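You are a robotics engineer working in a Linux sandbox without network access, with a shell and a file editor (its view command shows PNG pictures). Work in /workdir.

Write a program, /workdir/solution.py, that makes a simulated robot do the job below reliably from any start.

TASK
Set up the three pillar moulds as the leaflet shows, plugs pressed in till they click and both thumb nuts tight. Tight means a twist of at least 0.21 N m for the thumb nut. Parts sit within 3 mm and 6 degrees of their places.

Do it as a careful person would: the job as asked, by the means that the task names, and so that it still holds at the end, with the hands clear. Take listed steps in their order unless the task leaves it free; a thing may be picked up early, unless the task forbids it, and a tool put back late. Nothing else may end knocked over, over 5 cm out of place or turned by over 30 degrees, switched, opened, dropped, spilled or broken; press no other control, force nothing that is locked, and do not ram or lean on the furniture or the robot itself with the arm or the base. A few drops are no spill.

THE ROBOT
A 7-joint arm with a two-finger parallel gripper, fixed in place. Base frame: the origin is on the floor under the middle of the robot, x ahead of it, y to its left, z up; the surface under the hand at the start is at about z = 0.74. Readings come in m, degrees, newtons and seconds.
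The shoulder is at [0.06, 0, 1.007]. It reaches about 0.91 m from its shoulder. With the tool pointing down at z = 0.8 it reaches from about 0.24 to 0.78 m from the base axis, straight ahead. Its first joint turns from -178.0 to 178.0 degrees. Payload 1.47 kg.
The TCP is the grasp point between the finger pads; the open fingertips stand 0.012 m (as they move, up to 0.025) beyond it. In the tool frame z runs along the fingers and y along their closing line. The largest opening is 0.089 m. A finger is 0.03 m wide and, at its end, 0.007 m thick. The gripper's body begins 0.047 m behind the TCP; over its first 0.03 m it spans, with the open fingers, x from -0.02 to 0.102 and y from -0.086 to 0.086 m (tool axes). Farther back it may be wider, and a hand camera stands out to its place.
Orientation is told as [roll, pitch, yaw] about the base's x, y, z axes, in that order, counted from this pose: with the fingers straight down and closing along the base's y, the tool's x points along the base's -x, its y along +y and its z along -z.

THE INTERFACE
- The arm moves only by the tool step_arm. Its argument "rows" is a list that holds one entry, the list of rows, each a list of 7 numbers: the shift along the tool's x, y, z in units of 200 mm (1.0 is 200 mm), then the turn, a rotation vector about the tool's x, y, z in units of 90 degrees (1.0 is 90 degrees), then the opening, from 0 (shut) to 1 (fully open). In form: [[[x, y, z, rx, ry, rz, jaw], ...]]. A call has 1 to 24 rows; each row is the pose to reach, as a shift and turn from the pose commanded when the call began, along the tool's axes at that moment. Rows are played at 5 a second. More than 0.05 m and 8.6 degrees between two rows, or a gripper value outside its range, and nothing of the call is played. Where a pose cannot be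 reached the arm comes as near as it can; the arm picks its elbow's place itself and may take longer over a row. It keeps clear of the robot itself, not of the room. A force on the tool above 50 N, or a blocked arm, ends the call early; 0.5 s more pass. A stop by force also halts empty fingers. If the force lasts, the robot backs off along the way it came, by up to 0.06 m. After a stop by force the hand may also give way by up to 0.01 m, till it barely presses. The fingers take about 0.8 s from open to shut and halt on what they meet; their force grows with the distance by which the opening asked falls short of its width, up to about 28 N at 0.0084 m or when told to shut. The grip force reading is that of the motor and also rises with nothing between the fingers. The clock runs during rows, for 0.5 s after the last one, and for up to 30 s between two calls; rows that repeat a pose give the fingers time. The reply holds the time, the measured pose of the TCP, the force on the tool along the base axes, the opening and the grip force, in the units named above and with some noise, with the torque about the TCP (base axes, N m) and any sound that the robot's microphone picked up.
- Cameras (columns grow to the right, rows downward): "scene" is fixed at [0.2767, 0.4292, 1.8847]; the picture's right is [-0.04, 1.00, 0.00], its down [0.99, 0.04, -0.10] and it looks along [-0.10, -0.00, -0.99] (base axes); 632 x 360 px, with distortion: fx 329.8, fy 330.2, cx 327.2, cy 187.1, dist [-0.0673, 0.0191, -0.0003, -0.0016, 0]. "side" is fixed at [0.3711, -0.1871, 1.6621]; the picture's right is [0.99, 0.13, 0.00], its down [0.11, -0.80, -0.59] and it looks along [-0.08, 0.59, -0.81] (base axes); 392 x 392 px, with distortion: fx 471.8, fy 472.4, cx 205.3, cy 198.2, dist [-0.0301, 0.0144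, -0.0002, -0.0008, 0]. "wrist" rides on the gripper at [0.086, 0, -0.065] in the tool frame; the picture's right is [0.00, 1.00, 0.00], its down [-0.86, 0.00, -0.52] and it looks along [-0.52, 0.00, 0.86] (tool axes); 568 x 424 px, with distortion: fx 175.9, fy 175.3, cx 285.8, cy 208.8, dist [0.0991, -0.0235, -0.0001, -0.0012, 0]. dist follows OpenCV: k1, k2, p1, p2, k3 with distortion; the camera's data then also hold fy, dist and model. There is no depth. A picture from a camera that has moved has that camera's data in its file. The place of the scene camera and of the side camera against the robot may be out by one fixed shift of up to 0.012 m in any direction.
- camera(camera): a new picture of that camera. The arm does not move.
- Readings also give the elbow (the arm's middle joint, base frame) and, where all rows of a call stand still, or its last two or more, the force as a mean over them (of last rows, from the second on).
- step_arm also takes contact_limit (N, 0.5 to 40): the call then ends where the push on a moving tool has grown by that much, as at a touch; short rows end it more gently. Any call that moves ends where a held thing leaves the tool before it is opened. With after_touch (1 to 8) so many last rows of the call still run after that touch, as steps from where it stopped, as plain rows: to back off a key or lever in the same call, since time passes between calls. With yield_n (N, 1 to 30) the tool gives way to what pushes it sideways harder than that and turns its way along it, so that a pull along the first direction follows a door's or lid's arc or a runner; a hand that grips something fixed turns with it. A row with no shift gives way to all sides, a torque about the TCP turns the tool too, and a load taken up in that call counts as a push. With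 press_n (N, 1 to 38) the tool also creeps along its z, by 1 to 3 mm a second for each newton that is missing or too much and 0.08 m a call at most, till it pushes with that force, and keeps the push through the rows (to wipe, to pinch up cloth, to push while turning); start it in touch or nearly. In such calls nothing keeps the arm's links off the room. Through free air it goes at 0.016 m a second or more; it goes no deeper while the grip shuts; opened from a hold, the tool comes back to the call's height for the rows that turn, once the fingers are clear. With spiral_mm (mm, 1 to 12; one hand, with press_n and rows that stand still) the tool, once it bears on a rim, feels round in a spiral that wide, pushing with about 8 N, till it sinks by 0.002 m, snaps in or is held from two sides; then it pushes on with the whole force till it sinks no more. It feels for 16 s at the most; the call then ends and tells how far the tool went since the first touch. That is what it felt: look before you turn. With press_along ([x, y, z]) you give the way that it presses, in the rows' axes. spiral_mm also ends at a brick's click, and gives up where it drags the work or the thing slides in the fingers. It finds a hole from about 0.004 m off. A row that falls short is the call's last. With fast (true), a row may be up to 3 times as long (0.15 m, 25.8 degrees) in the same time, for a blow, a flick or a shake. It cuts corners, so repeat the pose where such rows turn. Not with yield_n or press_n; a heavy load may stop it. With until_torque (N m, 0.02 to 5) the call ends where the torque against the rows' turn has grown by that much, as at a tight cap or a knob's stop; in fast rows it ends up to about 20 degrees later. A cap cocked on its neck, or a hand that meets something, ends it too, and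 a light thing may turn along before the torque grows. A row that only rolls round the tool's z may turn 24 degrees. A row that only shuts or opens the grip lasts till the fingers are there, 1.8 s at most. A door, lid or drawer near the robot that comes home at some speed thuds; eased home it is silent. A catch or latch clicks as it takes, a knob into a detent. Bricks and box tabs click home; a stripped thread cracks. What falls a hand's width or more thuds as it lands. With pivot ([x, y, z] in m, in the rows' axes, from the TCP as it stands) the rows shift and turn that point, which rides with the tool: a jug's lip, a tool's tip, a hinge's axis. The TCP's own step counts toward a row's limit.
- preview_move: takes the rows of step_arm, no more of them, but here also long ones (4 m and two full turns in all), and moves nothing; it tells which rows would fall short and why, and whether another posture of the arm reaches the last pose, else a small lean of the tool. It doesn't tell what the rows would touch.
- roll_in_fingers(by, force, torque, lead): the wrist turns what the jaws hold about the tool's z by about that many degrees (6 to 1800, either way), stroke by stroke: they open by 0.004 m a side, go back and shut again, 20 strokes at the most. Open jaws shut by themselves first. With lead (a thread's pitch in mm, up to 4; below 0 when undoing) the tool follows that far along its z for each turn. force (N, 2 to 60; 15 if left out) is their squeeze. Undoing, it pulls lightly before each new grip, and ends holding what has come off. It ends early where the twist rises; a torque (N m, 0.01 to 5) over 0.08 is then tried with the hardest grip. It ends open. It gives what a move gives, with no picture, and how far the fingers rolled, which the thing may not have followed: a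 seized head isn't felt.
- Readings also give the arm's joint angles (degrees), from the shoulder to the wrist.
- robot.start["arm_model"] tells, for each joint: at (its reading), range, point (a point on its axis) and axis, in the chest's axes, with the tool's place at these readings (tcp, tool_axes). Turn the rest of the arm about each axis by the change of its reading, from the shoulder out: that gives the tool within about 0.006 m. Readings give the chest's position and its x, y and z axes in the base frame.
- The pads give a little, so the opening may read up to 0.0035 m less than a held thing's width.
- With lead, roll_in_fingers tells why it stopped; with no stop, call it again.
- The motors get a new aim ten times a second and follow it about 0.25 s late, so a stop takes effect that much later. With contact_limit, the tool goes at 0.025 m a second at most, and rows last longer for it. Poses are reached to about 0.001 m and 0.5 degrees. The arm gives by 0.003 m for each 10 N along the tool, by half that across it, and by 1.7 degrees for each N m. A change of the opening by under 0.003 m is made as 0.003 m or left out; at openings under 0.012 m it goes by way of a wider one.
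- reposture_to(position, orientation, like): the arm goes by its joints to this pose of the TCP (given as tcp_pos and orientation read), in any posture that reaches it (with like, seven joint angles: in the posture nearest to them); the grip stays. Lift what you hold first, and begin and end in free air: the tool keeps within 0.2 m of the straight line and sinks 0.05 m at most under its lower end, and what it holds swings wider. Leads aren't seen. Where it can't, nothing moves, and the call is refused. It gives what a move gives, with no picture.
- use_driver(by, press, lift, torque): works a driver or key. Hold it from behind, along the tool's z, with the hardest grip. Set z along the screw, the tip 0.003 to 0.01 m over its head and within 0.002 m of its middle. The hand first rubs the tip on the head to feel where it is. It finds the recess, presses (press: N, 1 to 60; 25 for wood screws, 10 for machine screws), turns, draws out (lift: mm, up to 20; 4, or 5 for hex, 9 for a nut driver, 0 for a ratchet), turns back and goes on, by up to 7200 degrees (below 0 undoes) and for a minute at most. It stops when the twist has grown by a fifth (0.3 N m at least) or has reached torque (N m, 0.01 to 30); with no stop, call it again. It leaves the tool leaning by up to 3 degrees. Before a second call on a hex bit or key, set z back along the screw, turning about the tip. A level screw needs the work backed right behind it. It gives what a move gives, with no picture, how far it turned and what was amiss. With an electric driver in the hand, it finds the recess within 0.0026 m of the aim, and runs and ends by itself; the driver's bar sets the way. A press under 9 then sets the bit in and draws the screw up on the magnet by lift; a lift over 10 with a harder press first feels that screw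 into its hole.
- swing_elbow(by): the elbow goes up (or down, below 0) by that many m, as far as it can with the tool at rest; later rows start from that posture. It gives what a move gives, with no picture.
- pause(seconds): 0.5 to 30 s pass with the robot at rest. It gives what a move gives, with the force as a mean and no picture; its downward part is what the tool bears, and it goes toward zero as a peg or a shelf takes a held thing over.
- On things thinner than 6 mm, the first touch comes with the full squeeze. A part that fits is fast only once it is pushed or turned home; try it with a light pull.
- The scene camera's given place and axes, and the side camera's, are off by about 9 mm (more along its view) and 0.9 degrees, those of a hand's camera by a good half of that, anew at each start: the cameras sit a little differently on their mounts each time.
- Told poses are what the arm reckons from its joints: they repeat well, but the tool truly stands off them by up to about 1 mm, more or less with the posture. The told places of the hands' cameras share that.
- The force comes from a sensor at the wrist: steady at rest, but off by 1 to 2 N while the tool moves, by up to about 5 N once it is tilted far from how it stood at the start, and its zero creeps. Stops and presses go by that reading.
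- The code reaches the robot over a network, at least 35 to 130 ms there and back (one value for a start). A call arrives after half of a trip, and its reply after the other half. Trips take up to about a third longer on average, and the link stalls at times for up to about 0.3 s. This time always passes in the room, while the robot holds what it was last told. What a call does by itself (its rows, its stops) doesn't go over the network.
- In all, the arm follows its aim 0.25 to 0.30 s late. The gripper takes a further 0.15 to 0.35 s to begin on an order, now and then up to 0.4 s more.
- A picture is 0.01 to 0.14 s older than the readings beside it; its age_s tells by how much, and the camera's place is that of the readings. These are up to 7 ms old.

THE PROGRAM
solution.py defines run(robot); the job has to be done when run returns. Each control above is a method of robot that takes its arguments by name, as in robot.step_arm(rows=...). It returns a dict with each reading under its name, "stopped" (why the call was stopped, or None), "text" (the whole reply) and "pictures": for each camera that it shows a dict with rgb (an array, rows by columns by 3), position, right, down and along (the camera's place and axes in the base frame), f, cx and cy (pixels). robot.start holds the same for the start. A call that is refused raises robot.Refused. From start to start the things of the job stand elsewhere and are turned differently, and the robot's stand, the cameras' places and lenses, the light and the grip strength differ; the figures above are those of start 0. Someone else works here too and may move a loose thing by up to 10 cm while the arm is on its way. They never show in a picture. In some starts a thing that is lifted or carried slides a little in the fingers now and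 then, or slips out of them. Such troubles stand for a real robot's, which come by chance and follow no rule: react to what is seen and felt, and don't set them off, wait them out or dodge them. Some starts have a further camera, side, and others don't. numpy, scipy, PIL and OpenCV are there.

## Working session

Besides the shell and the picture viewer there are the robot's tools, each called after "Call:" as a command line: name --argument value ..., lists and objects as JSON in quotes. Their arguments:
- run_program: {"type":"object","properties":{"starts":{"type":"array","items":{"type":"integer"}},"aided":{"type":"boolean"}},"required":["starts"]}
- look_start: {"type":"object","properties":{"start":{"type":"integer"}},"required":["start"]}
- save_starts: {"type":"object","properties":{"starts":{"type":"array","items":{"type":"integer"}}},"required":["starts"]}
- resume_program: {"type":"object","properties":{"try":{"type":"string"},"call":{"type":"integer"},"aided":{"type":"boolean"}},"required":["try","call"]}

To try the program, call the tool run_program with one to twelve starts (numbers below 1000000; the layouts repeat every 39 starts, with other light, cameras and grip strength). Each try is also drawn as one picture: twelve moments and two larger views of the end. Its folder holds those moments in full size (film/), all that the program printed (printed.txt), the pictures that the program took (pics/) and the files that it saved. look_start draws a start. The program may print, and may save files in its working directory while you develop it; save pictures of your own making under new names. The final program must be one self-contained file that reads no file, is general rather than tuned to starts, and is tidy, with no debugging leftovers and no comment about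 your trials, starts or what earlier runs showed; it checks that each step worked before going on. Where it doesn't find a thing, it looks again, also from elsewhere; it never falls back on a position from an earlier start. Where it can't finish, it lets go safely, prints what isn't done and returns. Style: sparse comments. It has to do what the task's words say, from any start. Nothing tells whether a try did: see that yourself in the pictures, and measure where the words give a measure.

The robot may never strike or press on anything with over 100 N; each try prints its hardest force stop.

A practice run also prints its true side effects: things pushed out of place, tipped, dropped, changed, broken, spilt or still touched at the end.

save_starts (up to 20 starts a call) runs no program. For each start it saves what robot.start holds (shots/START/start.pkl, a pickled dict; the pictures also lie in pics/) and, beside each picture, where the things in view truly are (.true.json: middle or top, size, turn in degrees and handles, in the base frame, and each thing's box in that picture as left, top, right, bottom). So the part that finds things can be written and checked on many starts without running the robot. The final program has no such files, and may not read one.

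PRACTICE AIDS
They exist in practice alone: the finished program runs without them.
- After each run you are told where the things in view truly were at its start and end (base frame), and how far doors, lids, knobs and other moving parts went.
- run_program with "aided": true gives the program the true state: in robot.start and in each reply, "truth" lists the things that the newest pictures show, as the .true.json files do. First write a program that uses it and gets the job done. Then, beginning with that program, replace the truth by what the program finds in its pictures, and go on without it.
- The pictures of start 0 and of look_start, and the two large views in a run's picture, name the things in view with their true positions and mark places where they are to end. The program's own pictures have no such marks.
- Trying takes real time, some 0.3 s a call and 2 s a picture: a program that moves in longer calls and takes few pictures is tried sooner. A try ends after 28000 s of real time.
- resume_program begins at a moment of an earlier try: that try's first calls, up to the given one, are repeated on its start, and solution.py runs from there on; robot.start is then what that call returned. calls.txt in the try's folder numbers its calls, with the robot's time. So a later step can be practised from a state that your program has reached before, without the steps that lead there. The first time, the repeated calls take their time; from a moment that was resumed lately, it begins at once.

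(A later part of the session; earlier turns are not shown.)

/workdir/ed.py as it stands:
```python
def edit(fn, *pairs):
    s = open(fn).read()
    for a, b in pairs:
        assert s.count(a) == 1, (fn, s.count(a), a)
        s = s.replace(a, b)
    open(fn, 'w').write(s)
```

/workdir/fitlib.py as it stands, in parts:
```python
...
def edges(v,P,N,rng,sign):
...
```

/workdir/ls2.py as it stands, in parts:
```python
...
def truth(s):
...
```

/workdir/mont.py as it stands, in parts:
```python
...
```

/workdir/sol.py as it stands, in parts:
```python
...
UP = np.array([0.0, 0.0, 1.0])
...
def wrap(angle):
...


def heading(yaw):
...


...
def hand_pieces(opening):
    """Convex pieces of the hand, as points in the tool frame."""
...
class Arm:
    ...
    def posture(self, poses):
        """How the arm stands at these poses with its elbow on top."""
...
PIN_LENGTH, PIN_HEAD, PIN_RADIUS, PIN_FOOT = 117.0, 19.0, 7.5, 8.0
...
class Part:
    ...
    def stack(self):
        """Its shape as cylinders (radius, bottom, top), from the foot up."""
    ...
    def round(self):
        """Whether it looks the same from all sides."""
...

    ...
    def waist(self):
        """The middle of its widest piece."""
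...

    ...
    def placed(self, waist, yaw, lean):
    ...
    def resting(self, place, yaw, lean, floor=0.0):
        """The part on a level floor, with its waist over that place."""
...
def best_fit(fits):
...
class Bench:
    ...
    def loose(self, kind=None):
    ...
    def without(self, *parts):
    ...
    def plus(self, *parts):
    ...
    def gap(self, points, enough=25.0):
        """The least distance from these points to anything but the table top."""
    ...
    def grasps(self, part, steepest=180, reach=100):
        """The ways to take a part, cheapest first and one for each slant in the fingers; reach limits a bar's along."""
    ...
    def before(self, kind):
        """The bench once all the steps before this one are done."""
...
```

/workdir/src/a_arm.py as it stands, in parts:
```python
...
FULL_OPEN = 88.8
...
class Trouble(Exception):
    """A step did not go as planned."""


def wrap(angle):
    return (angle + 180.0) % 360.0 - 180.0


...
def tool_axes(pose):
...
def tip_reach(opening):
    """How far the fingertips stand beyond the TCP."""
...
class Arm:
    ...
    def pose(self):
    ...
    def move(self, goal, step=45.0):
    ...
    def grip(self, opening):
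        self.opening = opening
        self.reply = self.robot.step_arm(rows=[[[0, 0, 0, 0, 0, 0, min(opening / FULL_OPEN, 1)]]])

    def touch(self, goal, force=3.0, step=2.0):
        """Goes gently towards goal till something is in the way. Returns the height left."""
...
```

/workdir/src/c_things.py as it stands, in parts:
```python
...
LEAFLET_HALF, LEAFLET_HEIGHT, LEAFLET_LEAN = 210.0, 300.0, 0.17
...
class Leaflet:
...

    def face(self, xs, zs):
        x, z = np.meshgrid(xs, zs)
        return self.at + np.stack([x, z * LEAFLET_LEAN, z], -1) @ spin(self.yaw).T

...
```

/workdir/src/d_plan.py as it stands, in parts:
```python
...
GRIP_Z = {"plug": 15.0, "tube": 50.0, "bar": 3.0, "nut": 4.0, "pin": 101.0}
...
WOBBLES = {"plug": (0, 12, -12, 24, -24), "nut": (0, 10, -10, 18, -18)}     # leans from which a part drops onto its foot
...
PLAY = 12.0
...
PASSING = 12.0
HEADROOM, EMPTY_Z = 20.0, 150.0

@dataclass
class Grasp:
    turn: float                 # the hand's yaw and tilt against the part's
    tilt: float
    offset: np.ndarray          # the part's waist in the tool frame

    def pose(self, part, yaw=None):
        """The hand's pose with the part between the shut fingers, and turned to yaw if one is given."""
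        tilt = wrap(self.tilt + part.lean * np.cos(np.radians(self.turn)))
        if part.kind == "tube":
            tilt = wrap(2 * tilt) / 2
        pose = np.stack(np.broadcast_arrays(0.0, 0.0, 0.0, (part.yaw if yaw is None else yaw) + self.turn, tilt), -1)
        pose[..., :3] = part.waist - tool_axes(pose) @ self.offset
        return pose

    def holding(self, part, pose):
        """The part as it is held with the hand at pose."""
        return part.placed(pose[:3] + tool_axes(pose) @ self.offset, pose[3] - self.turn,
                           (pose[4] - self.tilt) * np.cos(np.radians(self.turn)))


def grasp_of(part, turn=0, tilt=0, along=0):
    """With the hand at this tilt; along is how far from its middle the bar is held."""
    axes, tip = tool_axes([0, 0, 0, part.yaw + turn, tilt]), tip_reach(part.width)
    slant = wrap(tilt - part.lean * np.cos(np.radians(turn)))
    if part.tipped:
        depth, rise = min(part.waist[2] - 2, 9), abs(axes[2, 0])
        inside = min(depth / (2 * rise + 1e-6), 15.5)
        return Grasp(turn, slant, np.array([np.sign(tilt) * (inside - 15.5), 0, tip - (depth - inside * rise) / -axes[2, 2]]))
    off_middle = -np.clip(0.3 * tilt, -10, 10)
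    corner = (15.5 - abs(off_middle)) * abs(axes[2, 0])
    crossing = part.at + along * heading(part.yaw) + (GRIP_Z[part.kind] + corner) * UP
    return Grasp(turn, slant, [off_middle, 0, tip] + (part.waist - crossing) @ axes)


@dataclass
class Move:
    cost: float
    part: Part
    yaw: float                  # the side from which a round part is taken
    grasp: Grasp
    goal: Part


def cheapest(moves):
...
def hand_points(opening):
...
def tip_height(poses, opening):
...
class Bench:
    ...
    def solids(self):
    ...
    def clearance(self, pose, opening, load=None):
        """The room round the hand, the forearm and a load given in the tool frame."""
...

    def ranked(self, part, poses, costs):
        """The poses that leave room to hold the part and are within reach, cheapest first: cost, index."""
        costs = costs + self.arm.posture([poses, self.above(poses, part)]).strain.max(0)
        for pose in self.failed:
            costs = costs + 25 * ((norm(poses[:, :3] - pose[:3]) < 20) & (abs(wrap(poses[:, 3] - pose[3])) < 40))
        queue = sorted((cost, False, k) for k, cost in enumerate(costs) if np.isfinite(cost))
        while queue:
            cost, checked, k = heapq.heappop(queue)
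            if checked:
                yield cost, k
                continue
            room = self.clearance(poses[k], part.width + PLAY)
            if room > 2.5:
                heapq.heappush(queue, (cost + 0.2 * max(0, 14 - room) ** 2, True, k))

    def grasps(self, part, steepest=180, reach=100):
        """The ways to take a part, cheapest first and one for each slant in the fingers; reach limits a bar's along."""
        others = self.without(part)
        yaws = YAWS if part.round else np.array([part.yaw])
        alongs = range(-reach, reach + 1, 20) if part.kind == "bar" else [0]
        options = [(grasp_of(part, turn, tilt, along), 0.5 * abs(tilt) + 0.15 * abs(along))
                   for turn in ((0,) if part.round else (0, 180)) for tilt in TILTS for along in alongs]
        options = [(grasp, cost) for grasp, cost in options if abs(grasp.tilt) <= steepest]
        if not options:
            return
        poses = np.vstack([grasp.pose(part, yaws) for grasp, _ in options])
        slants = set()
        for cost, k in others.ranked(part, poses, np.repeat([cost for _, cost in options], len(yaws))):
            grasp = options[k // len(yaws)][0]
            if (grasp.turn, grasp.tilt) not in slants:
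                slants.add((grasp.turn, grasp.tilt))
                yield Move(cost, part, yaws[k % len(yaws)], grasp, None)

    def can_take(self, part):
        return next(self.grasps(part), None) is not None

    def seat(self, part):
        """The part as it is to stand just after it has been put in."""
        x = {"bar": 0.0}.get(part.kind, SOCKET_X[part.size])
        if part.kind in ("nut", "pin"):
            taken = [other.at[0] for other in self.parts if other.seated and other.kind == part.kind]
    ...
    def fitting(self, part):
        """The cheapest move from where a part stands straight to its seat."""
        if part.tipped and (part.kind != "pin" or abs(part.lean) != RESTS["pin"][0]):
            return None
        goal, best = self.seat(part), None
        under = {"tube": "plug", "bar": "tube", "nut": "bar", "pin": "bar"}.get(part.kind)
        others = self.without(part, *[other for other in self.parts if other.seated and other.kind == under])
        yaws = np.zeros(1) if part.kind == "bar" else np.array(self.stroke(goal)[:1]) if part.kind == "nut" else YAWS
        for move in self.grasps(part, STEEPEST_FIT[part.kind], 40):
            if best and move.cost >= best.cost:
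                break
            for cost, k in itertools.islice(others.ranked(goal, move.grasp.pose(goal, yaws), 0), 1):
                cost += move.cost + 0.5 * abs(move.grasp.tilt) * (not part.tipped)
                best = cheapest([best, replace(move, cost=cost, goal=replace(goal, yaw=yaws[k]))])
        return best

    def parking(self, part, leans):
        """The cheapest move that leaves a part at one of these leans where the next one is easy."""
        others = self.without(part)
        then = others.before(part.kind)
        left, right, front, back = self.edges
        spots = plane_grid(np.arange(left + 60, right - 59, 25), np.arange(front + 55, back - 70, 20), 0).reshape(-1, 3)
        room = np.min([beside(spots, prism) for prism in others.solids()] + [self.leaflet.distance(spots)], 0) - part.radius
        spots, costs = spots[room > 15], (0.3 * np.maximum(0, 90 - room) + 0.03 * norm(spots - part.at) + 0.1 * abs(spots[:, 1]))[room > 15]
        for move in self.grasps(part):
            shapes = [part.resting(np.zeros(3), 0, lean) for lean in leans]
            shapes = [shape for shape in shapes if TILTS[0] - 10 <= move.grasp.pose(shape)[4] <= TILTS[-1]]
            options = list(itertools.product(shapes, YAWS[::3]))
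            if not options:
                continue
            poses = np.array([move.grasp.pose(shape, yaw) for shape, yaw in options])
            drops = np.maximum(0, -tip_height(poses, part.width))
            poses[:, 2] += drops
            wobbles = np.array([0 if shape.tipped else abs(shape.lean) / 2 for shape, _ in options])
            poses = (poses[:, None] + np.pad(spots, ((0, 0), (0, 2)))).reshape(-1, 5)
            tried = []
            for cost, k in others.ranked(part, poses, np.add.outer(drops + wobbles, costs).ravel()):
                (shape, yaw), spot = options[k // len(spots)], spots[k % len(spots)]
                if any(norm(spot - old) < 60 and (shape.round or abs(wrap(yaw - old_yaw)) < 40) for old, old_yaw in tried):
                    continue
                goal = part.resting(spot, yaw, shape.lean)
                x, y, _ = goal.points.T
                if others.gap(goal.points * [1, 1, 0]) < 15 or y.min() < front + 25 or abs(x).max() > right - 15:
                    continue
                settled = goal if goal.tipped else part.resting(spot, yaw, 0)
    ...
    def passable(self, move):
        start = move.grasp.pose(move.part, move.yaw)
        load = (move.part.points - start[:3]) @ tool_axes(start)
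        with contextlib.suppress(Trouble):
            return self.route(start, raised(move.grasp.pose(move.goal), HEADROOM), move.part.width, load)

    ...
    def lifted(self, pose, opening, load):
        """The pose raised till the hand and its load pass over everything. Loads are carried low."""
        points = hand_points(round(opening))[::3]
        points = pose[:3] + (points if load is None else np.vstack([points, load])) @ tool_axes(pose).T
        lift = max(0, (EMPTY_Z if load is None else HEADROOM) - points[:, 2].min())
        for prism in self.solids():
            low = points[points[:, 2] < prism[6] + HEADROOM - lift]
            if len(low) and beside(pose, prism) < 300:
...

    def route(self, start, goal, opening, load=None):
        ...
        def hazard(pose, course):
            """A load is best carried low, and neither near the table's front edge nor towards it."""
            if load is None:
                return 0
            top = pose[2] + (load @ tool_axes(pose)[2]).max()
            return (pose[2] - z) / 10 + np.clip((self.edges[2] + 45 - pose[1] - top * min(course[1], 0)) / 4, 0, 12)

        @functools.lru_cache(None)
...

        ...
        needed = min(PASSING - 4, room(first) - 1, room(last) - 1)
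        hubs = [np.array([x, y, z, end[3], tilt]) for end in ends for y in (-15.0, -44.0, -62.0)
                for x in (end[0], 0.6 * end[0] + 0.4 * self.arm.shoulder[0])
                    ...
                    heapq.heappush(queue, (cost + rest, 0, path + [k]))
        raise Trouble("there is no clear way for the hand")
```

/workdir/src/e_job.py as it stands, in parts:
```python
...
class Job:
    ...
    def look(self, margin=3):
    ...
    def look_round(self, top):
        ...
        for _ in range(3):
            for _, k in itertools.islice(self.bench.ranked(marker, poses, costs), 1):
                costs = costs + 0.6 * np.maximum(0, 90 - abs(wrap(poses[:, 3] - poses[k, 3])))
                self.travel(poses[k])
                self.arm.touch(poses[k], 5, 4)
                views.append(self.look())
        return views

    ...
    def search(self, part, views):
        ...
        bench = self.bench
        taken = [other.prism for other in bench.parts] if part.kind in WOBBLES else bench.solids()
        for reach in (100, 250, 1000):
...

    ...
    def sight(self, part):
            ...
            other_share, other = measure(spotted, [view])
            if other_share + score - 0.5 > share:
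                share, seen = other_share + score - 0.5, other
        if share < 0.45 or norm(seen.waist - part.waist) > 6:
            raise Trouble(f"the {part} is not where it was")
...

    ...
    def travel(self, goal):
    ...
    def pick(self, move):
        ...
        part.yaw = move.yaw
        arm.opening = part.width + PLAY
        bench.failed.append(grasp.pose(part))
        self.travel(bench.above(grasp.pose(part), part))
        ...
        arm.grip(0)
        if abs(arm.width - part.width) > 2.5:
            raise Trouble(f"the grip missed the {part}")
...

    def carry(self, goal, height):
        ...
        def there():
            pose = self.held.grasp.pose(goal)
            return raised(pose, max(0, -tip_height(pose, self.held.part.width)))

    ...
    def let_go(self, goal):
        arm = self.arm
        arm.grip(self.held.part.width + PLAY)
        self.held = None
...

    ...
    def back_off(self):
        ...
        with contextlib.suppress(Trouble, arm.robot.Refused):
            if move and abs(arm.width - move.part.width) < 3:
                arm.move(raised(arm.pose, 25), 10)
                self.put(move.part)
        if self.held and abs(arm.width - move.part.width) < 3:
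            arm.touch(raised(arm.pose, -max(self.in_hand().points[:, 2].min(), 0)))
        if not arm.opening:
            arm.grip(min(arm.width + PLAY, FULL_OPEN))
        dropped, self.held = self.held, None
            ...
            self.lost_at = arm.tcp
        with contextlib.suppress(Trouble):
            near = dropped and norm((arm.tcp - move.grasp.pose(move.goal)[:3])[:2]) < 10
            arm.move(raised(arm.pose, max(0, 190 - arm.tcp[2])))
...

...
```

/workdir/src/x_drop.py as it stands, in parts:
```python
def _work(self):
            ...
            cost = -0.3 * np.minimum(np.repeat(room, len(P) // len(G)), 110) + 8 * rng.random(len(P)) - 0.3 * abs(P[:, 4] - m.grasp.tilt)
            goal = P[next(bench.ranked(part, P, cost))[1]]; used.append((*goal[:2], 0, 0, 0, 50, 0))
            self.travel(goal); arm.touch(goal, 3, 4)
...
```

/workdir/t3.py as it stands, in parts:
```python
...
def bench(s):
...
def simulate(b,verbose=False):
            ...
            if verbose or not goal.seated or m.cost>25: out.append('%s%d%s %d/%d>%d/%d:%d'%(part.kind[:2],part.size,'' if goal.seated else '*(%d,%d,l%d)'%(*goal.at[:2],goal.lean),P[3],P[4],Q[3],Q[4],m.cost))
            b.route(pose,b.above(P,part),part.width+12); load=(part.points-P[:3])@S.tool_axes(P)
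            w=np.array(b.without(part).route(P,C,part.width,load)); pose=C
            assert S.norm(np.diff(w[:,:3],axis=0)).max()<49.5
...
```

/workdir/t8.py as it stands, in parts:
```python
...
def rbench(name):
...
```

```bash
cd /workdir && cp -r src src_v2 && cat > e1.py <<'E'
from ed import edit
edit('src/d_plan.py',
('''    offset: np.ndarray          # the part's waist in the tool frame

''','''    offset: np.ndarray          # the part's waist in the tool frame
    width: float

    @property
    def endwise(self):
        return self.turn % 180 != 0

'''),
('''        return part.placed(pose[:3] + tool_axes(pose) @ self.offset, pose[3] - self.turn,
                           (pose[4] - self.tilt) * np.cos(np.radians(self.turn)))
''','''        lean = part.lean if self.endwise else (pose[4] - self.tilt) * np.cos(np.radians(self.turn))
        return part.placed(pose[:3] + tool_axes(pose) @ self.offset, pose[3] - self.turn, lean)
'''),
('''    axes, tip = tool_axes([0, 0, 0, part.yaw + turn, tilt]), tip_reach(part.width)
''','''    if turn % 180:
        width, depth = (PIN_HEAD, 5) if part.kind == "pin" else (part.height, 14)
        return Grasp(turn, tilt, np.array([-tilt / 8, 0, tip_reach(width) + part.radius - depth]), width)
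    axes, tip = tool_axes([0, 0, 0, part.yaw + turn, tilt]), tip_reach(part.width)
'''),
('''        return Grasp(turn, slant, np.array([np.sign(tilt) * (inside - 15.5), 0, tip - (depth - inside * rise) / -axes[2, 2]]))
''','''        offset = np.array([np.sign(tilt) * (inside - 15.5), 0, tip - (depth - inside * rise) / -axes[2, 2]])
        return Grasp(turn, slant, offset, part.width)
'''),
('''(part.waist - crossing) @ axes)''','''(part.waist - crossing) @ axes, part.width)'''),
('''    def ranked(self, part, poses, costs):
        """The poses that leave room to hold the part and are within reach, cheapest first: cost, index."""''',
'''    def ranked(self, part, width, poses, costs):
        """The poses that leave room to hold the part and are within reach, cheapest first: cost, index."""'''),
('''self.clearance(poses[k], part.width + PLAY)''','''self.clearance(poses[k], width + PLAY)'''),
('''        options = [(grasp_of(part, turn, tilt, along), 0.5 * abs(tilt) + 0.15 * abs(along))
                   for turn in ((0,) if part.round else (0, 180)) for tilt in TILTS for along in alongs]
        options = [(grasp, cost) for grasp, cost in options if abs(grasp.tilt) <= steepest]
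        if not options:
            return
        poses = np.vstack([grasp.pose(part, yaws) for grasp, _ in options])
        slants = set()
        for cost, k in others.ranked(part, poses, np.repeat([cost for _, cost in options], len(yaws))):
            grasp = options[k // len(yaws)][0]
            if (grasp.turn, grasp.tilt) not in slants:
                slants.add((grasp.turn, grasp.tilt))
                yield Move(cost, part, yaws[k % len(yaws)], grasp, None)
''','''        slants = set()
        for turns in [(0,) if part.round else (0, 180)] + [(90, -90)] * (abs(part.lean - 90) < 13):
            options = [(grasp_of(part, turn, tilt, along), 0.5 * abs(tilt) + 0.15 * abs(along) + turn % 180 / 2)
                       for turn in turns for tilt in TILTS for along in alongs]
            options = [(grasp, cost) for grasp, cost in options if (90 if grasp.endwise else abs(grasp.tilt)) <= steepest]
            if not options:
                continue
            poses = np.vstack([grasp.pose(part, yaws) for grasp, _ in options])
            for cost, k in others.ranked(part, options[0][0].width, poses, np.repeat([cost for _, cost in options], len(yaws))):
                grasp = options[k // len(yaws)][0]
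                if (grasp.turn, grasp.tilt) not in slants:
                    slants.add((grasp.turn, grasp.tilt))
                    yield Move(cost, part, yaws[k % len(yaws)], grasp, None)
'''),
('''others.ranked(goal, move.grasp.pose(goal, yaws), 0)''','''others.ranked(goal, part.width, move.grasp.pose(goal, yaws), 0)'''),
('''            shapes = [part.resting(np.zeros(3), 0, lean) for lean in leans]
''','''            shapes = [part.resting(np.zeros(3), 0, lean) for lean in leans if lean > 80 or not move.grasp.endwise]
'''),
('''-tip_height(poses, part.width))''','''-tip_height(poses, move.grasp.width))'''),
('''others.ranked(part, poses, np.add.outer''','''others.ranked(part, move.grasp.width, poses, np.add.outer'''),
('''HEADROOM), move.part.width, load)''','''HEADROOM), move.grasp.width, load)'''),
)
edit('src/e_job.py',
('''self.bench.ranked(marker, poses, costs)''','''self.bench.ranked(marker, marker.width, poses, costs)'''),
('''        arm.opening = part.width + PLAY
        bench.failed''','''        arm.opening = min(grasp.width + PLAY, FULL_OPEN)
        bench.failed'''),
('''abs(arm.width - part.width) > 2.5''','''abs(arm.width - grasp.width) > 2.5'''),
('''-tip_height(pose, self.held.part.width)''','''-tip_height(pose, self.held.grasp.width)'''),
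('''arm.grip(self.held.part.width + PLAY)''','''arm.grip(self.held.grasp.width + PLAY)'''),
('''if move and abs(arm.width - move.part.width) < 3''','''if move and abs(arm.width - move.grasp.width) < 3'''),
('''if self.held and abs(arm.width - move.part.width) < 3''','''if self.held and abs(arm.width - move.grasp.width) < 3'''),
('''arm.grip(min(arm.width + PLAY, FULL_OPEN))''','''arm.grip(arm.width + PLAY)'''),
('''            if other_share + score - 0.5 > share:
                share, seen = other_share + score - 0.5, other
''','''            if share < max(other_share, 0.5):
                share, seen = best_fit([(share, seen), (other_share + score - 0.5, other)])
'''),
)
edit('src/a_arm.py',
('''        self.opening = opening
        self.reply = self.robot.step_arm(rows=[[[0, 0, 0, 0, 0, 0, min(opening / FULL_OPEN, 1)]]])''',
'''        self.opening = min(opening, FULL_OPEN)
        self.reply = self.robot.step_arm(rows=[[[0, 0, 0, 0, 0, 0, self.opening / FULL_OPEN]]])'''))
edit('src/x_drop.py',('bench.ranked(part, P, cost)','bench.ranked(part, part.width, P, cost)'))
E
python3 e1.py && cat > t23.py <<'E'
from t8 import *
from t3 import simulate
b=rbench('027_start113')
t=time.time(); print(simulate(b,True), time.time()-t)
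E
sed -i 's/part.width+12); load/g.width+12); load/; s/route(P,C,part.width,load)/route(P,C,g.width,load)/' t3.py; python3 t23.py
```

```text
Traceback (most recent call last):
  File "/workdir/t23.py", line 4, in <module>
    t=time.time(); print(simulate(b,True), time.time()-t)
                         ~~~~~~~~^^^^^^^^
  File "/workdir/t3.py", line 27, in simulate
    m=b.next_move()
  File "/workdir/sol.py", line 1224, in next_move
    move = cheapest(map(self.fitting, self.loose(kind)))
  File "/workdir/sol.py", line 994, in cheapest
    return min(filter(None, moves), key=lambda move: move.cost, default=None)
  File "/workdir/sol.py", line 1150, in fitting
    for move in self.grasps(part, STEEPEST_FIT[part.kind], 40):
                ~~~~~~~~~~~^^^^^^^^^^^^^^^^^^^^^^^^^^^^^^^^^^^
  File "/workdir/sol.py", line 1101, in grasps
    for turns in [(0,) if part.round else (0, 180)] + [(90, -90)] * (abs(part.lean - 90) < 13):
                                                      ~~~~~~~~~~~~^~~~~~~~~~~~~~~~~~~~~~~~~~~~
TypeError: can't multiply sequence by non-int of type 'numpy.bool'
```

```bash
cd /workdir && sed -i 's/\[(90, -90)\] \* (abs(part.lean - 90) < 13)/[(90, -90)] * int(abs(part.lean - 90) < 13)/' src/d_plan.py && grep -n '\] \* (\|:1 + ' src/[a-w]*.py | cut -c1-160; python3 t23.py
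```

```text
src/a_arm.py:105:    a, b, cut = a[shell], b[shell], near + c[shell][:, None] * (far - near)
src/b_view.py:116:        only(outline, norm(a + nearest[:, None] * (b - a)) > radius)
src/c_things.py:327:        there = np.float32(cells[:, None, ::-1] + heading(yaws)[:, :2] * (offset - SOCKET_X[1]) / 2)
src/d_plan.py:290:            move = self.parking(part, [RESTS[part.kind][0], -RESTS[part.kind][0]][:1 + part.round])
src/d_plan.py:357:        hubs += [self.arm.home] * (load is None)
src/e_job.py:428:                + ["nuts not tight"] * (not self.tight))
FAIL the hand finds no room to ta[('pin', [-52.0, -94.0], np.float64(86.5), 197)] 0.15220928192138672
```

```bash
cd /workdir && cat > t23.py <<'E'
from t8 import *
b=rbench('027_start113')
p=[q for q in b.loose('pin') if q.tipped][0]
for turn in (90,-90):
  for tilt in range(-40,61,10):
    g=S.grasp_of(p,turn,tilt); P=g.pose(p); po=b.arm.posture(P); o=b.without(p)
    H=S.hand_pieces(31); 
    print(turn,tilt,P,'slack %.0f roll %.0f bend %.0f twist %.0f'%(po.slack,po.roll,po.bend,po.twist),'room %.1f'%o.clearance(P,g.width+12),[round(o.gap(P[:3]+h@S.tool_axes(P).T)) for h in H])
E
python3 t23.py
```

```text
90 -40 [ 54.04 -74.81  32.42 287.44 -40.  ] slack 237 roll 149 bend 14 twist -22 room 12.7 [21, 25, 25, 25, 13, 22, 25, 25, 25, 25, 25, 25, 25, 25]
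90 -30 [ 53.03 -71.61  33.84 287.44 -30.  ] slack 251 roll 56 bend 7 twist -114 room 9.7 [19, 25, 25, 25, 10, 19, 25, 25, 25, 25, 25, 25, 25, 25]
90 -20 [ 52.   -68.31  34.85 287.44 -20.  ] slack 262 roll 5 bend 11 twist -173 room 6.7 [17, 25, 25, 25, 7, 16, 25, 25, 25, 25, 25, 25, 25, 25]
90 -10 [ 50.94 -64.94  35.46 287.44 -10.  ] slack 235 roll 7 bend 17 twist -162 room 4.9 [16, 23, 25, 25, 5, 14, 20, 25, 16, 25, 25, 12, 25, 25]
90 0 [ 49.87 -61.54  35.66 287.44   0.  ] slack 259 roll 0 bend 32 twist -169 room -3.3 [16, 20, 25, 25, 5, 11, 14, 14, 1, 17, 25, -3, 25, 25]
90 10 [ 48.8  -58.15  35.46 287.44  10.  ] slack 212 roll -2 bend 48 twist -171 room -10.7 [17, 17, 25, 21, 5, 8, 3, -2, -11, 8, 25, -9, 25, 25]
90 20 [ 47.75 -54.78  34.85 287.44  20.  ] slack 164 roll -4 bend 62 twist -173 room -22.4 [16, 16, 17, 5, 5, 3, -7, -14, -22, -5, 25, -9, 25, 25]
90 30 [ 46.71 -51.48  33.84 287.44  30.  ] slack 117 roll -5 bend 77 twist -173 room -24.0 [15, 14, 8, -10, 4, -1, -16, -23, -24, -8, 20, -7, 25, 25]
90 40 [ 45.7  -48.27  32.42 287.44  40.  ] slack 72 roll -5 bend 92 twist -174 room -25.5 [14, 12, 0, -19, 3, -5, -23, -24, -24, -8, -26, -1, 25, 20]
90 50 [ 44.74 -45.21  30.59 287.44  50.  ] slack 29 roll -6 bend 109 twist -173 room -65.6 [15, 9, -6, -19, 3, -9, -24, -26, -24, -8, -66, 7, 25, 15]
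90 60 [ 43.83 -42.32  28.36 287.44  60.  ] slack -11 roll -8 bend 132 twist -171 room -98.9 [15, 5, -11, -19, 4, -11, -25, -26, -24, -6, -99, 12, 10, 10]
-90 -40 [ 45.7  -48.27  32.42 107.44 -40.  ] slack 72 roll -5 bend 92 twist 6 room -25.5 [3, -5, -23, -24, 14, 12, 0, -19, -24, -8, -26, 5, 19, 25]
-90 -30 [ 46.71 -51.48  33.84 107.44 -30.  ] slack 117 roll -5 bend 77 twist 7 room -24.0 [4, -1, -16, -23, 15, 14, 8, -10, -24, -8, 20, 17, 19, 18]
-90 -20 [ 47.75 -54.78  34.85 107.44 -20.  ] slack 164 roll -4 bend 62 twist 7 room -22.4 [5, 3, -7, -14, 16, 16, 17, 5, -22, -5, 25, 25, 11, 10]
-90 -10 [ 48.8  -58.15  35.46 107.44 -10.  ] slack 212 roll -2 bend 48 twist 9 room -10.7 [5, 8, 3, -2, 17, 17, 25, 21, -11, 7, 25, 25, 3, 4]
-90 0 [ 49.87 -61.54  35.66 107.44   0.  ] slack 259 roll 0 bend 32 twist 11 room -4.5 [5, 11, 14, 14, 16, 20, 25, 25, 1, 17, 25, 25, -4, 5]
-90 10 [ 50.94 -64.94  35.46 107.44  10.  ] slack 235 roll 7 bend 17 twist 18 room -5.4 [5, 14, 20, 25, 16, 23, 25, 25, 16, 25, 25, 25, -5, 15]
-90 20 [ 52.   -68.31  34.85 107.44  20.  ] slack 262 roll 5 bend 11 twist 7 room 3.5 [7, 16, 25, 25, 17, 25, 25, 25, 25, 25, 25, 25, 3, 25]
-90 30 [ 53.03 -71.61  33.84 107.44  30.  ] slack 251 roll 56 bend 7 twist 66 room 9.7 [10, 19, 25, 25, 19, 25, 25, 25, 25, 25, 25, 25, 15, 25]
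-90 40 [ 54.04 -74.81  32.42 107.44  40.  ] slack 237 roll 149 bend 14 twist 158 room 13.1 [13, 22, 25, 25, 21, 25, 25, 25, 25, 25, 25, 25, 25, 25]
-90 50 [ 55.   -77.88  30.59 107.44  50.  ] slack 199 roll 158 bend 31 twist 170 room 15.9 [16, 25, 25, 25, 25, 25, 25, 25, 25, 25, 25, 25, 25, 25]
-90 60 [ 55.91 -80.77  28.36 107.44  60.  ] slack 168 roll 159 bend 49 twist 175 room 16.9 [18, 25, 25, 25, 25, 25, 25, 25, 25, 25, 25, 25, 25, 25]
```

```bash
cd /workdir && cat > t24.py <<'E'
from t8 import *
import t3
rng=np.random.default_rng(0)
def shaft(part,turn,along):
    axes=S.tool_axes([0,0,0,part.yaw+turn,0]); c=(part.waist+along*S.heading(part.yaw))*[1,1,0]+[0,0,.8]
    return S.Grasp(turn,S.wrap(-part.lean*np.cos(np.radians(turn))),[0,0,S.tip_reach(2.6)]+(part.waist-c)@axes,2.6)
import collections
C=collections.Counter(); rows=[]
for s in range(0,39,2):
    b=t3.bench(s).before('pin'); b=b.without(*b.loose('pin'))
    for _ in range(25):
        while 1:
            p=S.Part('pin').resting(np.array([rng.uniform(-170,170),rng.uniform(-106,-42),0]),rng.uniform(0,360),86.5)
            if b.gap(p.points*[1,1,0])>0.5: break
        bb=b.plus(p); G=list(bb.grasps(p))
        cross=any(not m.grasp.endwise for m in G); end=any(m.grasp.endwise for m in G)
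        P=np.array([g.pose(p) for t in (0,180) for a in (30,50,70,90) for g in [shaft(p,t,a)] if g.pose(p)[1]>-112])
        sh=len(P)>0 and next(b.ranked(p,2.6,P,np.zeros(len(P))),None) is not None
        C['cross' if cross else ('end' if end else '-')+('shaft' if sh else '-')]+=1
        if not(cross or end or sh): rows.append((round(p.waist[1]),round(S.wrap(2*p.yaw)/2)))
print(C); print(sorted(rows))
E
time python3 t24.py
```

```text
Counter({'cross': 362, 'endshaft': 39, '-shaft': 38, 'end-': 34, '--': 27})
[(-76, 88), (-71, 4), (-69, -83), (-69, 84), (-65, 2), (-65, 3), (-62, -84), (-60, -87), (-57, -87), (-57, -9), (-57, 6), (-56, 0), (-55, -13), (-54, -2), (-54, -1), (-54, 8), (-53, 9), (-52, -14), (-52, -11), (-52, -5), (-52, 2), (-52, 5), (-51, 12), (-50, 18), (-49, 4), (-49, 69), (-45, 0)]
real	1m4.646s
user	1m4.794s
sys	0m0.040s
```

```bash
cd /workdir && cat > e1.py <<'E'
from ed import edit
s=open('src/d_plan.py').read()
a=s.index('def grasp_of('); b=s.index('@dataclass\nclass Move')
s=s[:a]+'''def grasp_of(part, turn=0, tilt=0, along=0):
    """With the hand at this tilt; along is how far from its middle the bar, or from its head a pin, is held."""
    axes, tip = tool_axes([0, 0, 0, part.yaw + turn, tilt]), tip_reach(part.width)
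    slant = wrap(tilt - part.lean * np.cos(np.radians(turn)))
    if turn % 180:
        width, depth = (PIN_HEAD, 5) if part.kind == "pin" else (part.height, 14)
        return Grasp(turn, tilt, np.array([-tilt / 8, 0, tip_reach(width) + part.radius - depth]), width)
    if part.tipped and along:
        width, crossing = 2 * part.stack[0][0], part.waist - along * part.axes[:, 2]
        crossing[2] = max(crossing[2] - 4, 0.8)
        return Grasp(turn, slant, [0, 0, tip_reach(width)] + (part.waist - crossing) @ axes, width)
    if part.tipped:
        depth, rise = min(part.waist[2] - 2, 9), abs(axes[2, 0])
        inside = min(depth / (2 * rise + 1e-6), 15.5)
        offset = np.array([np.sign(tilt) * (inside - 15.5), 0, tip - (depth - inside * rise) / -axes[2, 2]])
        return Grasp(turn, slant, offset, part.width)
    off_middle = -np.clip(0.3 * tilt, -10, 10)
    corner = (15.5 - abs(off_middle)) * abs(axes[2, 0])
    crossing = part.at + along * heading(part.yaw) + (GRIP_Z[part.kind] + corner) * UP
    return Grasp(turn, slant, [off_middle, 0, tip] + (part.waist - crossing) @ axes, part.width)


'''+s[b:]
a=s.index('        slants = set()'); b=s.index('    def can_take')
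s=s[:a]+'''        families = [itertools.product((0,) if part.round else (0, 180), TILTS, alongs)]
        if part.kind == "pin" and part.tipped:
            families.append(itertools.product((0, 180), [0], range(30, 100, 20)))
        if abs(part.lean - 90) < 13:
            families.append(itertools.product((90, -90), TILTS, [0]))
        slants = set()
        for rank, family in enumerate(families):
            options = [(grasp_of(part, turn, tilt, along), 30 * rank + 0.5 * abs(tilt) + 0.15 * abs(along))
                       for turn, tilt, along in family]
            options = [(grasp, cost) for grasp, cost in options if (90 if grasp.endwise else abs(grasp.tilt)) <= steepest]
            if not options:
                continue
            poses = np.vstack([grasp.pose(part, yaws) for grasp, _ in options])
            costs = np.repeat([cost for _, cost in options], len(yaws))
            for cost, k in others.ranked(part, options[0][0].width, poses, costs):
                grasp = options[k // len(yaws)][0]
                if (grasp.turn, grasp.tilt) not in slants:
                    slants.add((grasp.turn, grasp.tilt))
                    yield Move(cost, part, yaws[k % len(yaws)], grasp, None)

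'''+s[b:]
open('src/d_plan.py','w').write(s)
E
python3 e1.py && cat > t23.py <<'E'
from t8 import *
from t3 import simulate
b=rbench('027_start113')
t=time.time(); print(simulate(b,True), time.time()-t)
import t3
rng=np.random.default_rng(1)
for s in range(1,39,3):
    b=t3.bench(s).before('pin'); b=b.without(*b.loose('pin')[1:]); b=b.without(*b.loose('pin'))
    while 1:
        p=S.Part('pin').resting(np.array([rng.uniform(-170,170),rng.uniform(-106,-42),0]),rng.uniform(0,360),86.5)
        if b.gap(p.points*[1,1,0])>0.5 and not any(m.grasp.width==15 for m in b.plus(p).grasps(p)): break
    t=time.time(); print(s,p.waist.round(),round(p.yaw),simulate(b.plus(p),True),'%.0fs'%(time.time()-t),flush=True)
E
python3 t23.py
```

```text
pi0*(-182,53,l86) 377/0>210/0:89|pi0 30/50>150/-36:58 9.875003576278687
1 [-97. -65.   8.] 290 pi0*(-157,54,l86) 469/0>210/0:87|pi0 30/55>50/-31:44 6s
4 [111. -49.   8.] 238 pi0*(-157,54,l86) 237/0>30/0:89|pi0 30/55>45/-31:45 9s
7 [-134.  -65.    8.] 137 pi0*(-222,104,l86) 136/0>75/0:88|pi0 75/55>40/-31:62 3s
10 [ 29. -52.   8.] 262 pi0*(-174,-74,l86) 441/0>135/0:92|pi0 135/-40>195/46:53 5s
13 [118. -98.   8.] 264 pi0*(-196,93,l86) 444/0>240/0:85|pi0 60/55>40/-31:50 9s
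16 [ 43. -62.   8.] 188 FAIL the hand finds no room to ta[('pin', [-64.0, -76.0], 86.5, 188)] 0s
19 [ 36. -54.   8.] 227 pi0*(-157,54,l86) 226/0>30/0:84|pi0 30/55>30/-31:46 8s
22 [-47. -57.   8.] 10 FAIL the hand finds no room to ta[('pin', [59.0, -40.0], 86.5, 10)] 0s
25 [-38. -55.   8.] 218 pi0*(-157,54,l86) 217/0>30/0:83|pi0 30/55>50/-31:45 8s
28 [123. -59.   8.] 217 pi0*(-157,54,l86) 396/0>210/0:89|pi0 30/55>50/-31:50 9s
31 [ 13. -77.   8.] 345 pi0*(174,16,l86) 524/0>315/0:88|pi0 135/55>50/-31:61 12s
34 [154. -55.   8.] 242 pi0*(349,-74,l86) 421/0>45/0:82|pi0 45/-40>200/46:53 5s
37 [117. -46.   8.] 8 pi0*(371,93,l86) 8/0>120/0:87|pi0 120/55>35/-31:56 6s
```

```bash
cd /workdir && cat runs/027_start80/printed.txt | head -20; grep -n '> search\|> examine\|= recognise\|TROUBLE' runs/027_start80/trace.txt | sed 's/  */ /g' | cut -c1-130 | head -30; grep leaflet runs/027_start80/trace.txt | cut -c1-200; python3 -c "
from dev import *
print([t for t in truth(2) if 'leaflet' in t['name']])"
```

```text
Setback: the wide tube is not where it was.
Setback: stopped in row 22: the held thing left the tool; the commanded pose is now the measured one.
Setback: there is no clear way for the hand.
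Not done: medium tube not found, slim tube not fitted, bar not fitted, nut not fitted, pin not fitted, pin not fitted, pin not fitted, nut not fitted, nuts not tight.
t 598 cpu 121
254: TROUBLE the wide tube is not where it was
368: TROUBLE stopped in row 22: the held thing left the tool; the commanded pose is now the measured one
392: TROUBLE the medium tube is not where it was put
429: > search medium tube[0. 0. 0. 0.] [7]
431: > examine medium tube[0. 0. 0. 0.] [90.1 57.7 22. ]
445: = recognise (0.25 medium tube[ 9.4 8.9 31.9 207.1 65. ])
446: = recognise (0.25 medium tube[ 10.9 5.3 34. 210.3 90. ])
448: > examine medium tube[0. 0. 0. 0.] [234.1 163.6 22. ]
451: = recognise (0.10 medium tube[189.1 118.6 0. 0. ])
453: > examine medium tube[0. 0. 0. 0.] [-229.8 161.6 22. ]
456: = recognise (0.10 medium tube[-274.8 116.6 0. 0. ])
476: > search medium tube[0. 0. 0. 0.] [7]
478: > examine medium tube[0. 0. 0. 0.] [ 80.1 -70.3 22. ]
491: = recognise (0.24 medium tube[139.9 -1.3 34. 44.7 90. ])
493: > examine medium tube[0. 0. 0. 0.] [224.1 141.6 22. ]
499: TROUBLE there is no clear way for the hand
539: > search medium tube[0. 0. 0. 0.] [7]
541: > examine medium tube[0. 0. 0. 0.] [-77.9 39.7 22. ]
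554: = recognise (0.26 medium tube[-46.8 38.9 0. 0. ])
555: = recognise (0.35 medium tube[-54.7 36.1 0. 0. ])
557: > examine medium tube[0. 0. 0. 0.] [232.1 163.6 22. ]
560: = recognise (0.10 medium tube[187.1 118.6 0. 0. ])
562: > examine medium tube[0. 0. 0. 0.] [-227.8 155.6 22. ]
565: = recognise (0.10 medium tube[-272.8 110.6 0. 0. ])
584: > search medium tube[0. 0. 0. 0.] [7]
586: > examine medium tube[0. 0. 0. 0.] [ 72.1 -40.3 22. ]
599: = recognise (0.18 medium tube[ 51.6 -34.2 0. 0. ])
600: = recognise (0.22 medium tube[ 52.9 -29.9 12. 0. ])
602: > examine medium tube[0. 0. 0. 0.] [-229.9 157.6 22. ]
605: = recognise (0.10 medium tube[-274.9 112.6 0. 0. ])
      #84 cam TRUE mould leaflet [ -0.5 159.6 150. ] rel [-97.6 -42.5  35.7] tilt 0 yaw 0
  #116 cam TRUE mould leaflet [ -0.5 159.6 150. ] rel [141.2  45.9 153.3] tilt 0 yaw 0
leaflet Leaflet(at=array([  0., 112.,   0.]), yaw=0) edges [-485.8  485.8 -114.4  207.5] shoulder [ 192.  -492.4  266.9] mount [ 0.  -5.6 13.   2.1  1.9  3.7]
[{'name': 'mould leaflet', 'centre': [0.385, 0.597, 0.89], 'size': [0.42, 0.095, 0.3], 'yaw': -45.0, 'tilt': 0, 'foot_top_z': [0.74, 1.04], 'box': [353, 137, 452, 289]}]
```

```bash
cd /workdir && cat > e1.py <<'E'
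from ed import edit
edit('src/a_arm.py',('''    """A step did not go as planned."""
''','''    """A step did not go as planned."""


class NoWay(Trouble):
    """The hand has no clear way to a pose."""
'''))
edit('src/c_things.py',('''    def face(self, xs, zs):''','''    @property
    def prism(self):
        return (*(self.at + 48 * heading(self.yaw + 90))[:2], self.yaw, LEAFLET_HALF + 22, 48, 0, LEAFLET_HEIGHT)

    def face(self, xs, zs):'''))
edit('src/d_plan.py',
('raise Trouble("there is no clear way for the hand")','raise NoWay("there is no clear way for the hand")'),
('''        with contextlib.suppress(Trouble):
            return self.route''','''        with contextlib.suppress(NoWay):
            return self.route'''),
('''        points = hand_points(round(opening))[::3]
        points = pose[:3] + (points if load is None else np.vstack([points, load])) @ tool_axes(pose).T
''','''        points = pose[:3] + hand_points(round(opening))[::3] @ tool_axes(pose).T
        if load is not None:            # a load may slide down a little, the hand doesn't
            points = np.vstack([points + (HEADROOM - PASSING) * UP, pose[:3] + load @ tool_axes(pose).T])
'''),
('''            """A load is best carried low, and neither near the table's front edge nor towards it."""
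            if load is None:
                return 0
            top = pose[2] + (load @ tool_axes(pose)[2]).max()
            return (pose[2] - z) / 10 + np.clip((self.edges[2] + 45 - pose[1] - top * min(course[1], 0)) / 4, 0, 12)
''','''            """A load is best carried low over bare table, and neither near the front edge nor towards it."""
            if load is None:
                return 0
            points = pose[:3] + load @ tool_axes(pose).T
            brink = self.edges[2] + 45 - pose[1] - points[:, 2].max() * min(course[1], 0)
            return (pose[2] - z) / 15 + 5 * (self.gap(points * [1, 1, 0]) < 3) + np.clip(brink / 4, 0, 12)
'''),
('(-15.0, -44.0, -62.0)','(-15.0, -46.0, -66.0)'),
)
edit('src/e_job.py',
('''                self.travel(poses[k])
                self.arm.touch(poses[k], 5, 4)
                views.append(self.look())
''','''                with contextlib.suppress(NoWay):
                    self.travel(poses[k])
                    self.arm.touch(poses[k], 5, 4)
                    views.append(self.look())
'''),
('''if part.kind in WOBBLES else bench.solids()''','''if part.kind in WOBBLES else bench.solids() + [bench.leaflet.prism]'''))
E
python3 e1.py && ./mk.sh; cat t19.py; (python3 t19.py 0 3 7 12 20 33 > a.txt 2>&1; cat a.txt)
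```

```text
from t3 import *
from t8 import plan
def routes(s):
    b=bench(s); ims=[plan(b,.6),plan(b,.6)]; px=lambda p:np.int32(np.stack([(p[...,0]+530)*.6,(260-p[...,1])*.6],-1))
    while b.loose():
        m=b.next_move(); part,g,goal=m.part,m.grasp,m.goal
        if part.round: part.yaw=m.yaw
        P=g.pose(part); Q=g.pose(goal); C=S.raised(Q,H[part.kind] if goal.seated else 18)
        load=(part.points-P[:3])@S.tool_axes(P)
        w=np.array(b.without(part).route(P,C,part.width,load))
        im=ims[part.kind not in ('pin','tube')]
        if 1:
            for p in w:
                h=p[2]-P[2]+part.points[:,2].min(); cv2.circle(im,tuple(px(p)),2,(0,160,0) if h<45 else (0,160,255) if h<90 else (0,0,255),-1)
            cv2.polylines(im,[px(w)],False,(90,90,90))
        if goal.seated and goal.kind=='nut': goal.at[2]=120
        if not goal.seated and not goal.tipped: goal=goal.resting(goal.waist,goal.yaw,0)
        b=b.without(part).plus(goal)
    return np.hstack(ims)[30:245]
cv2.imwrite('o.png',np.vstack([routes(s) for s in map(int,sys.argv[1:])]))
```

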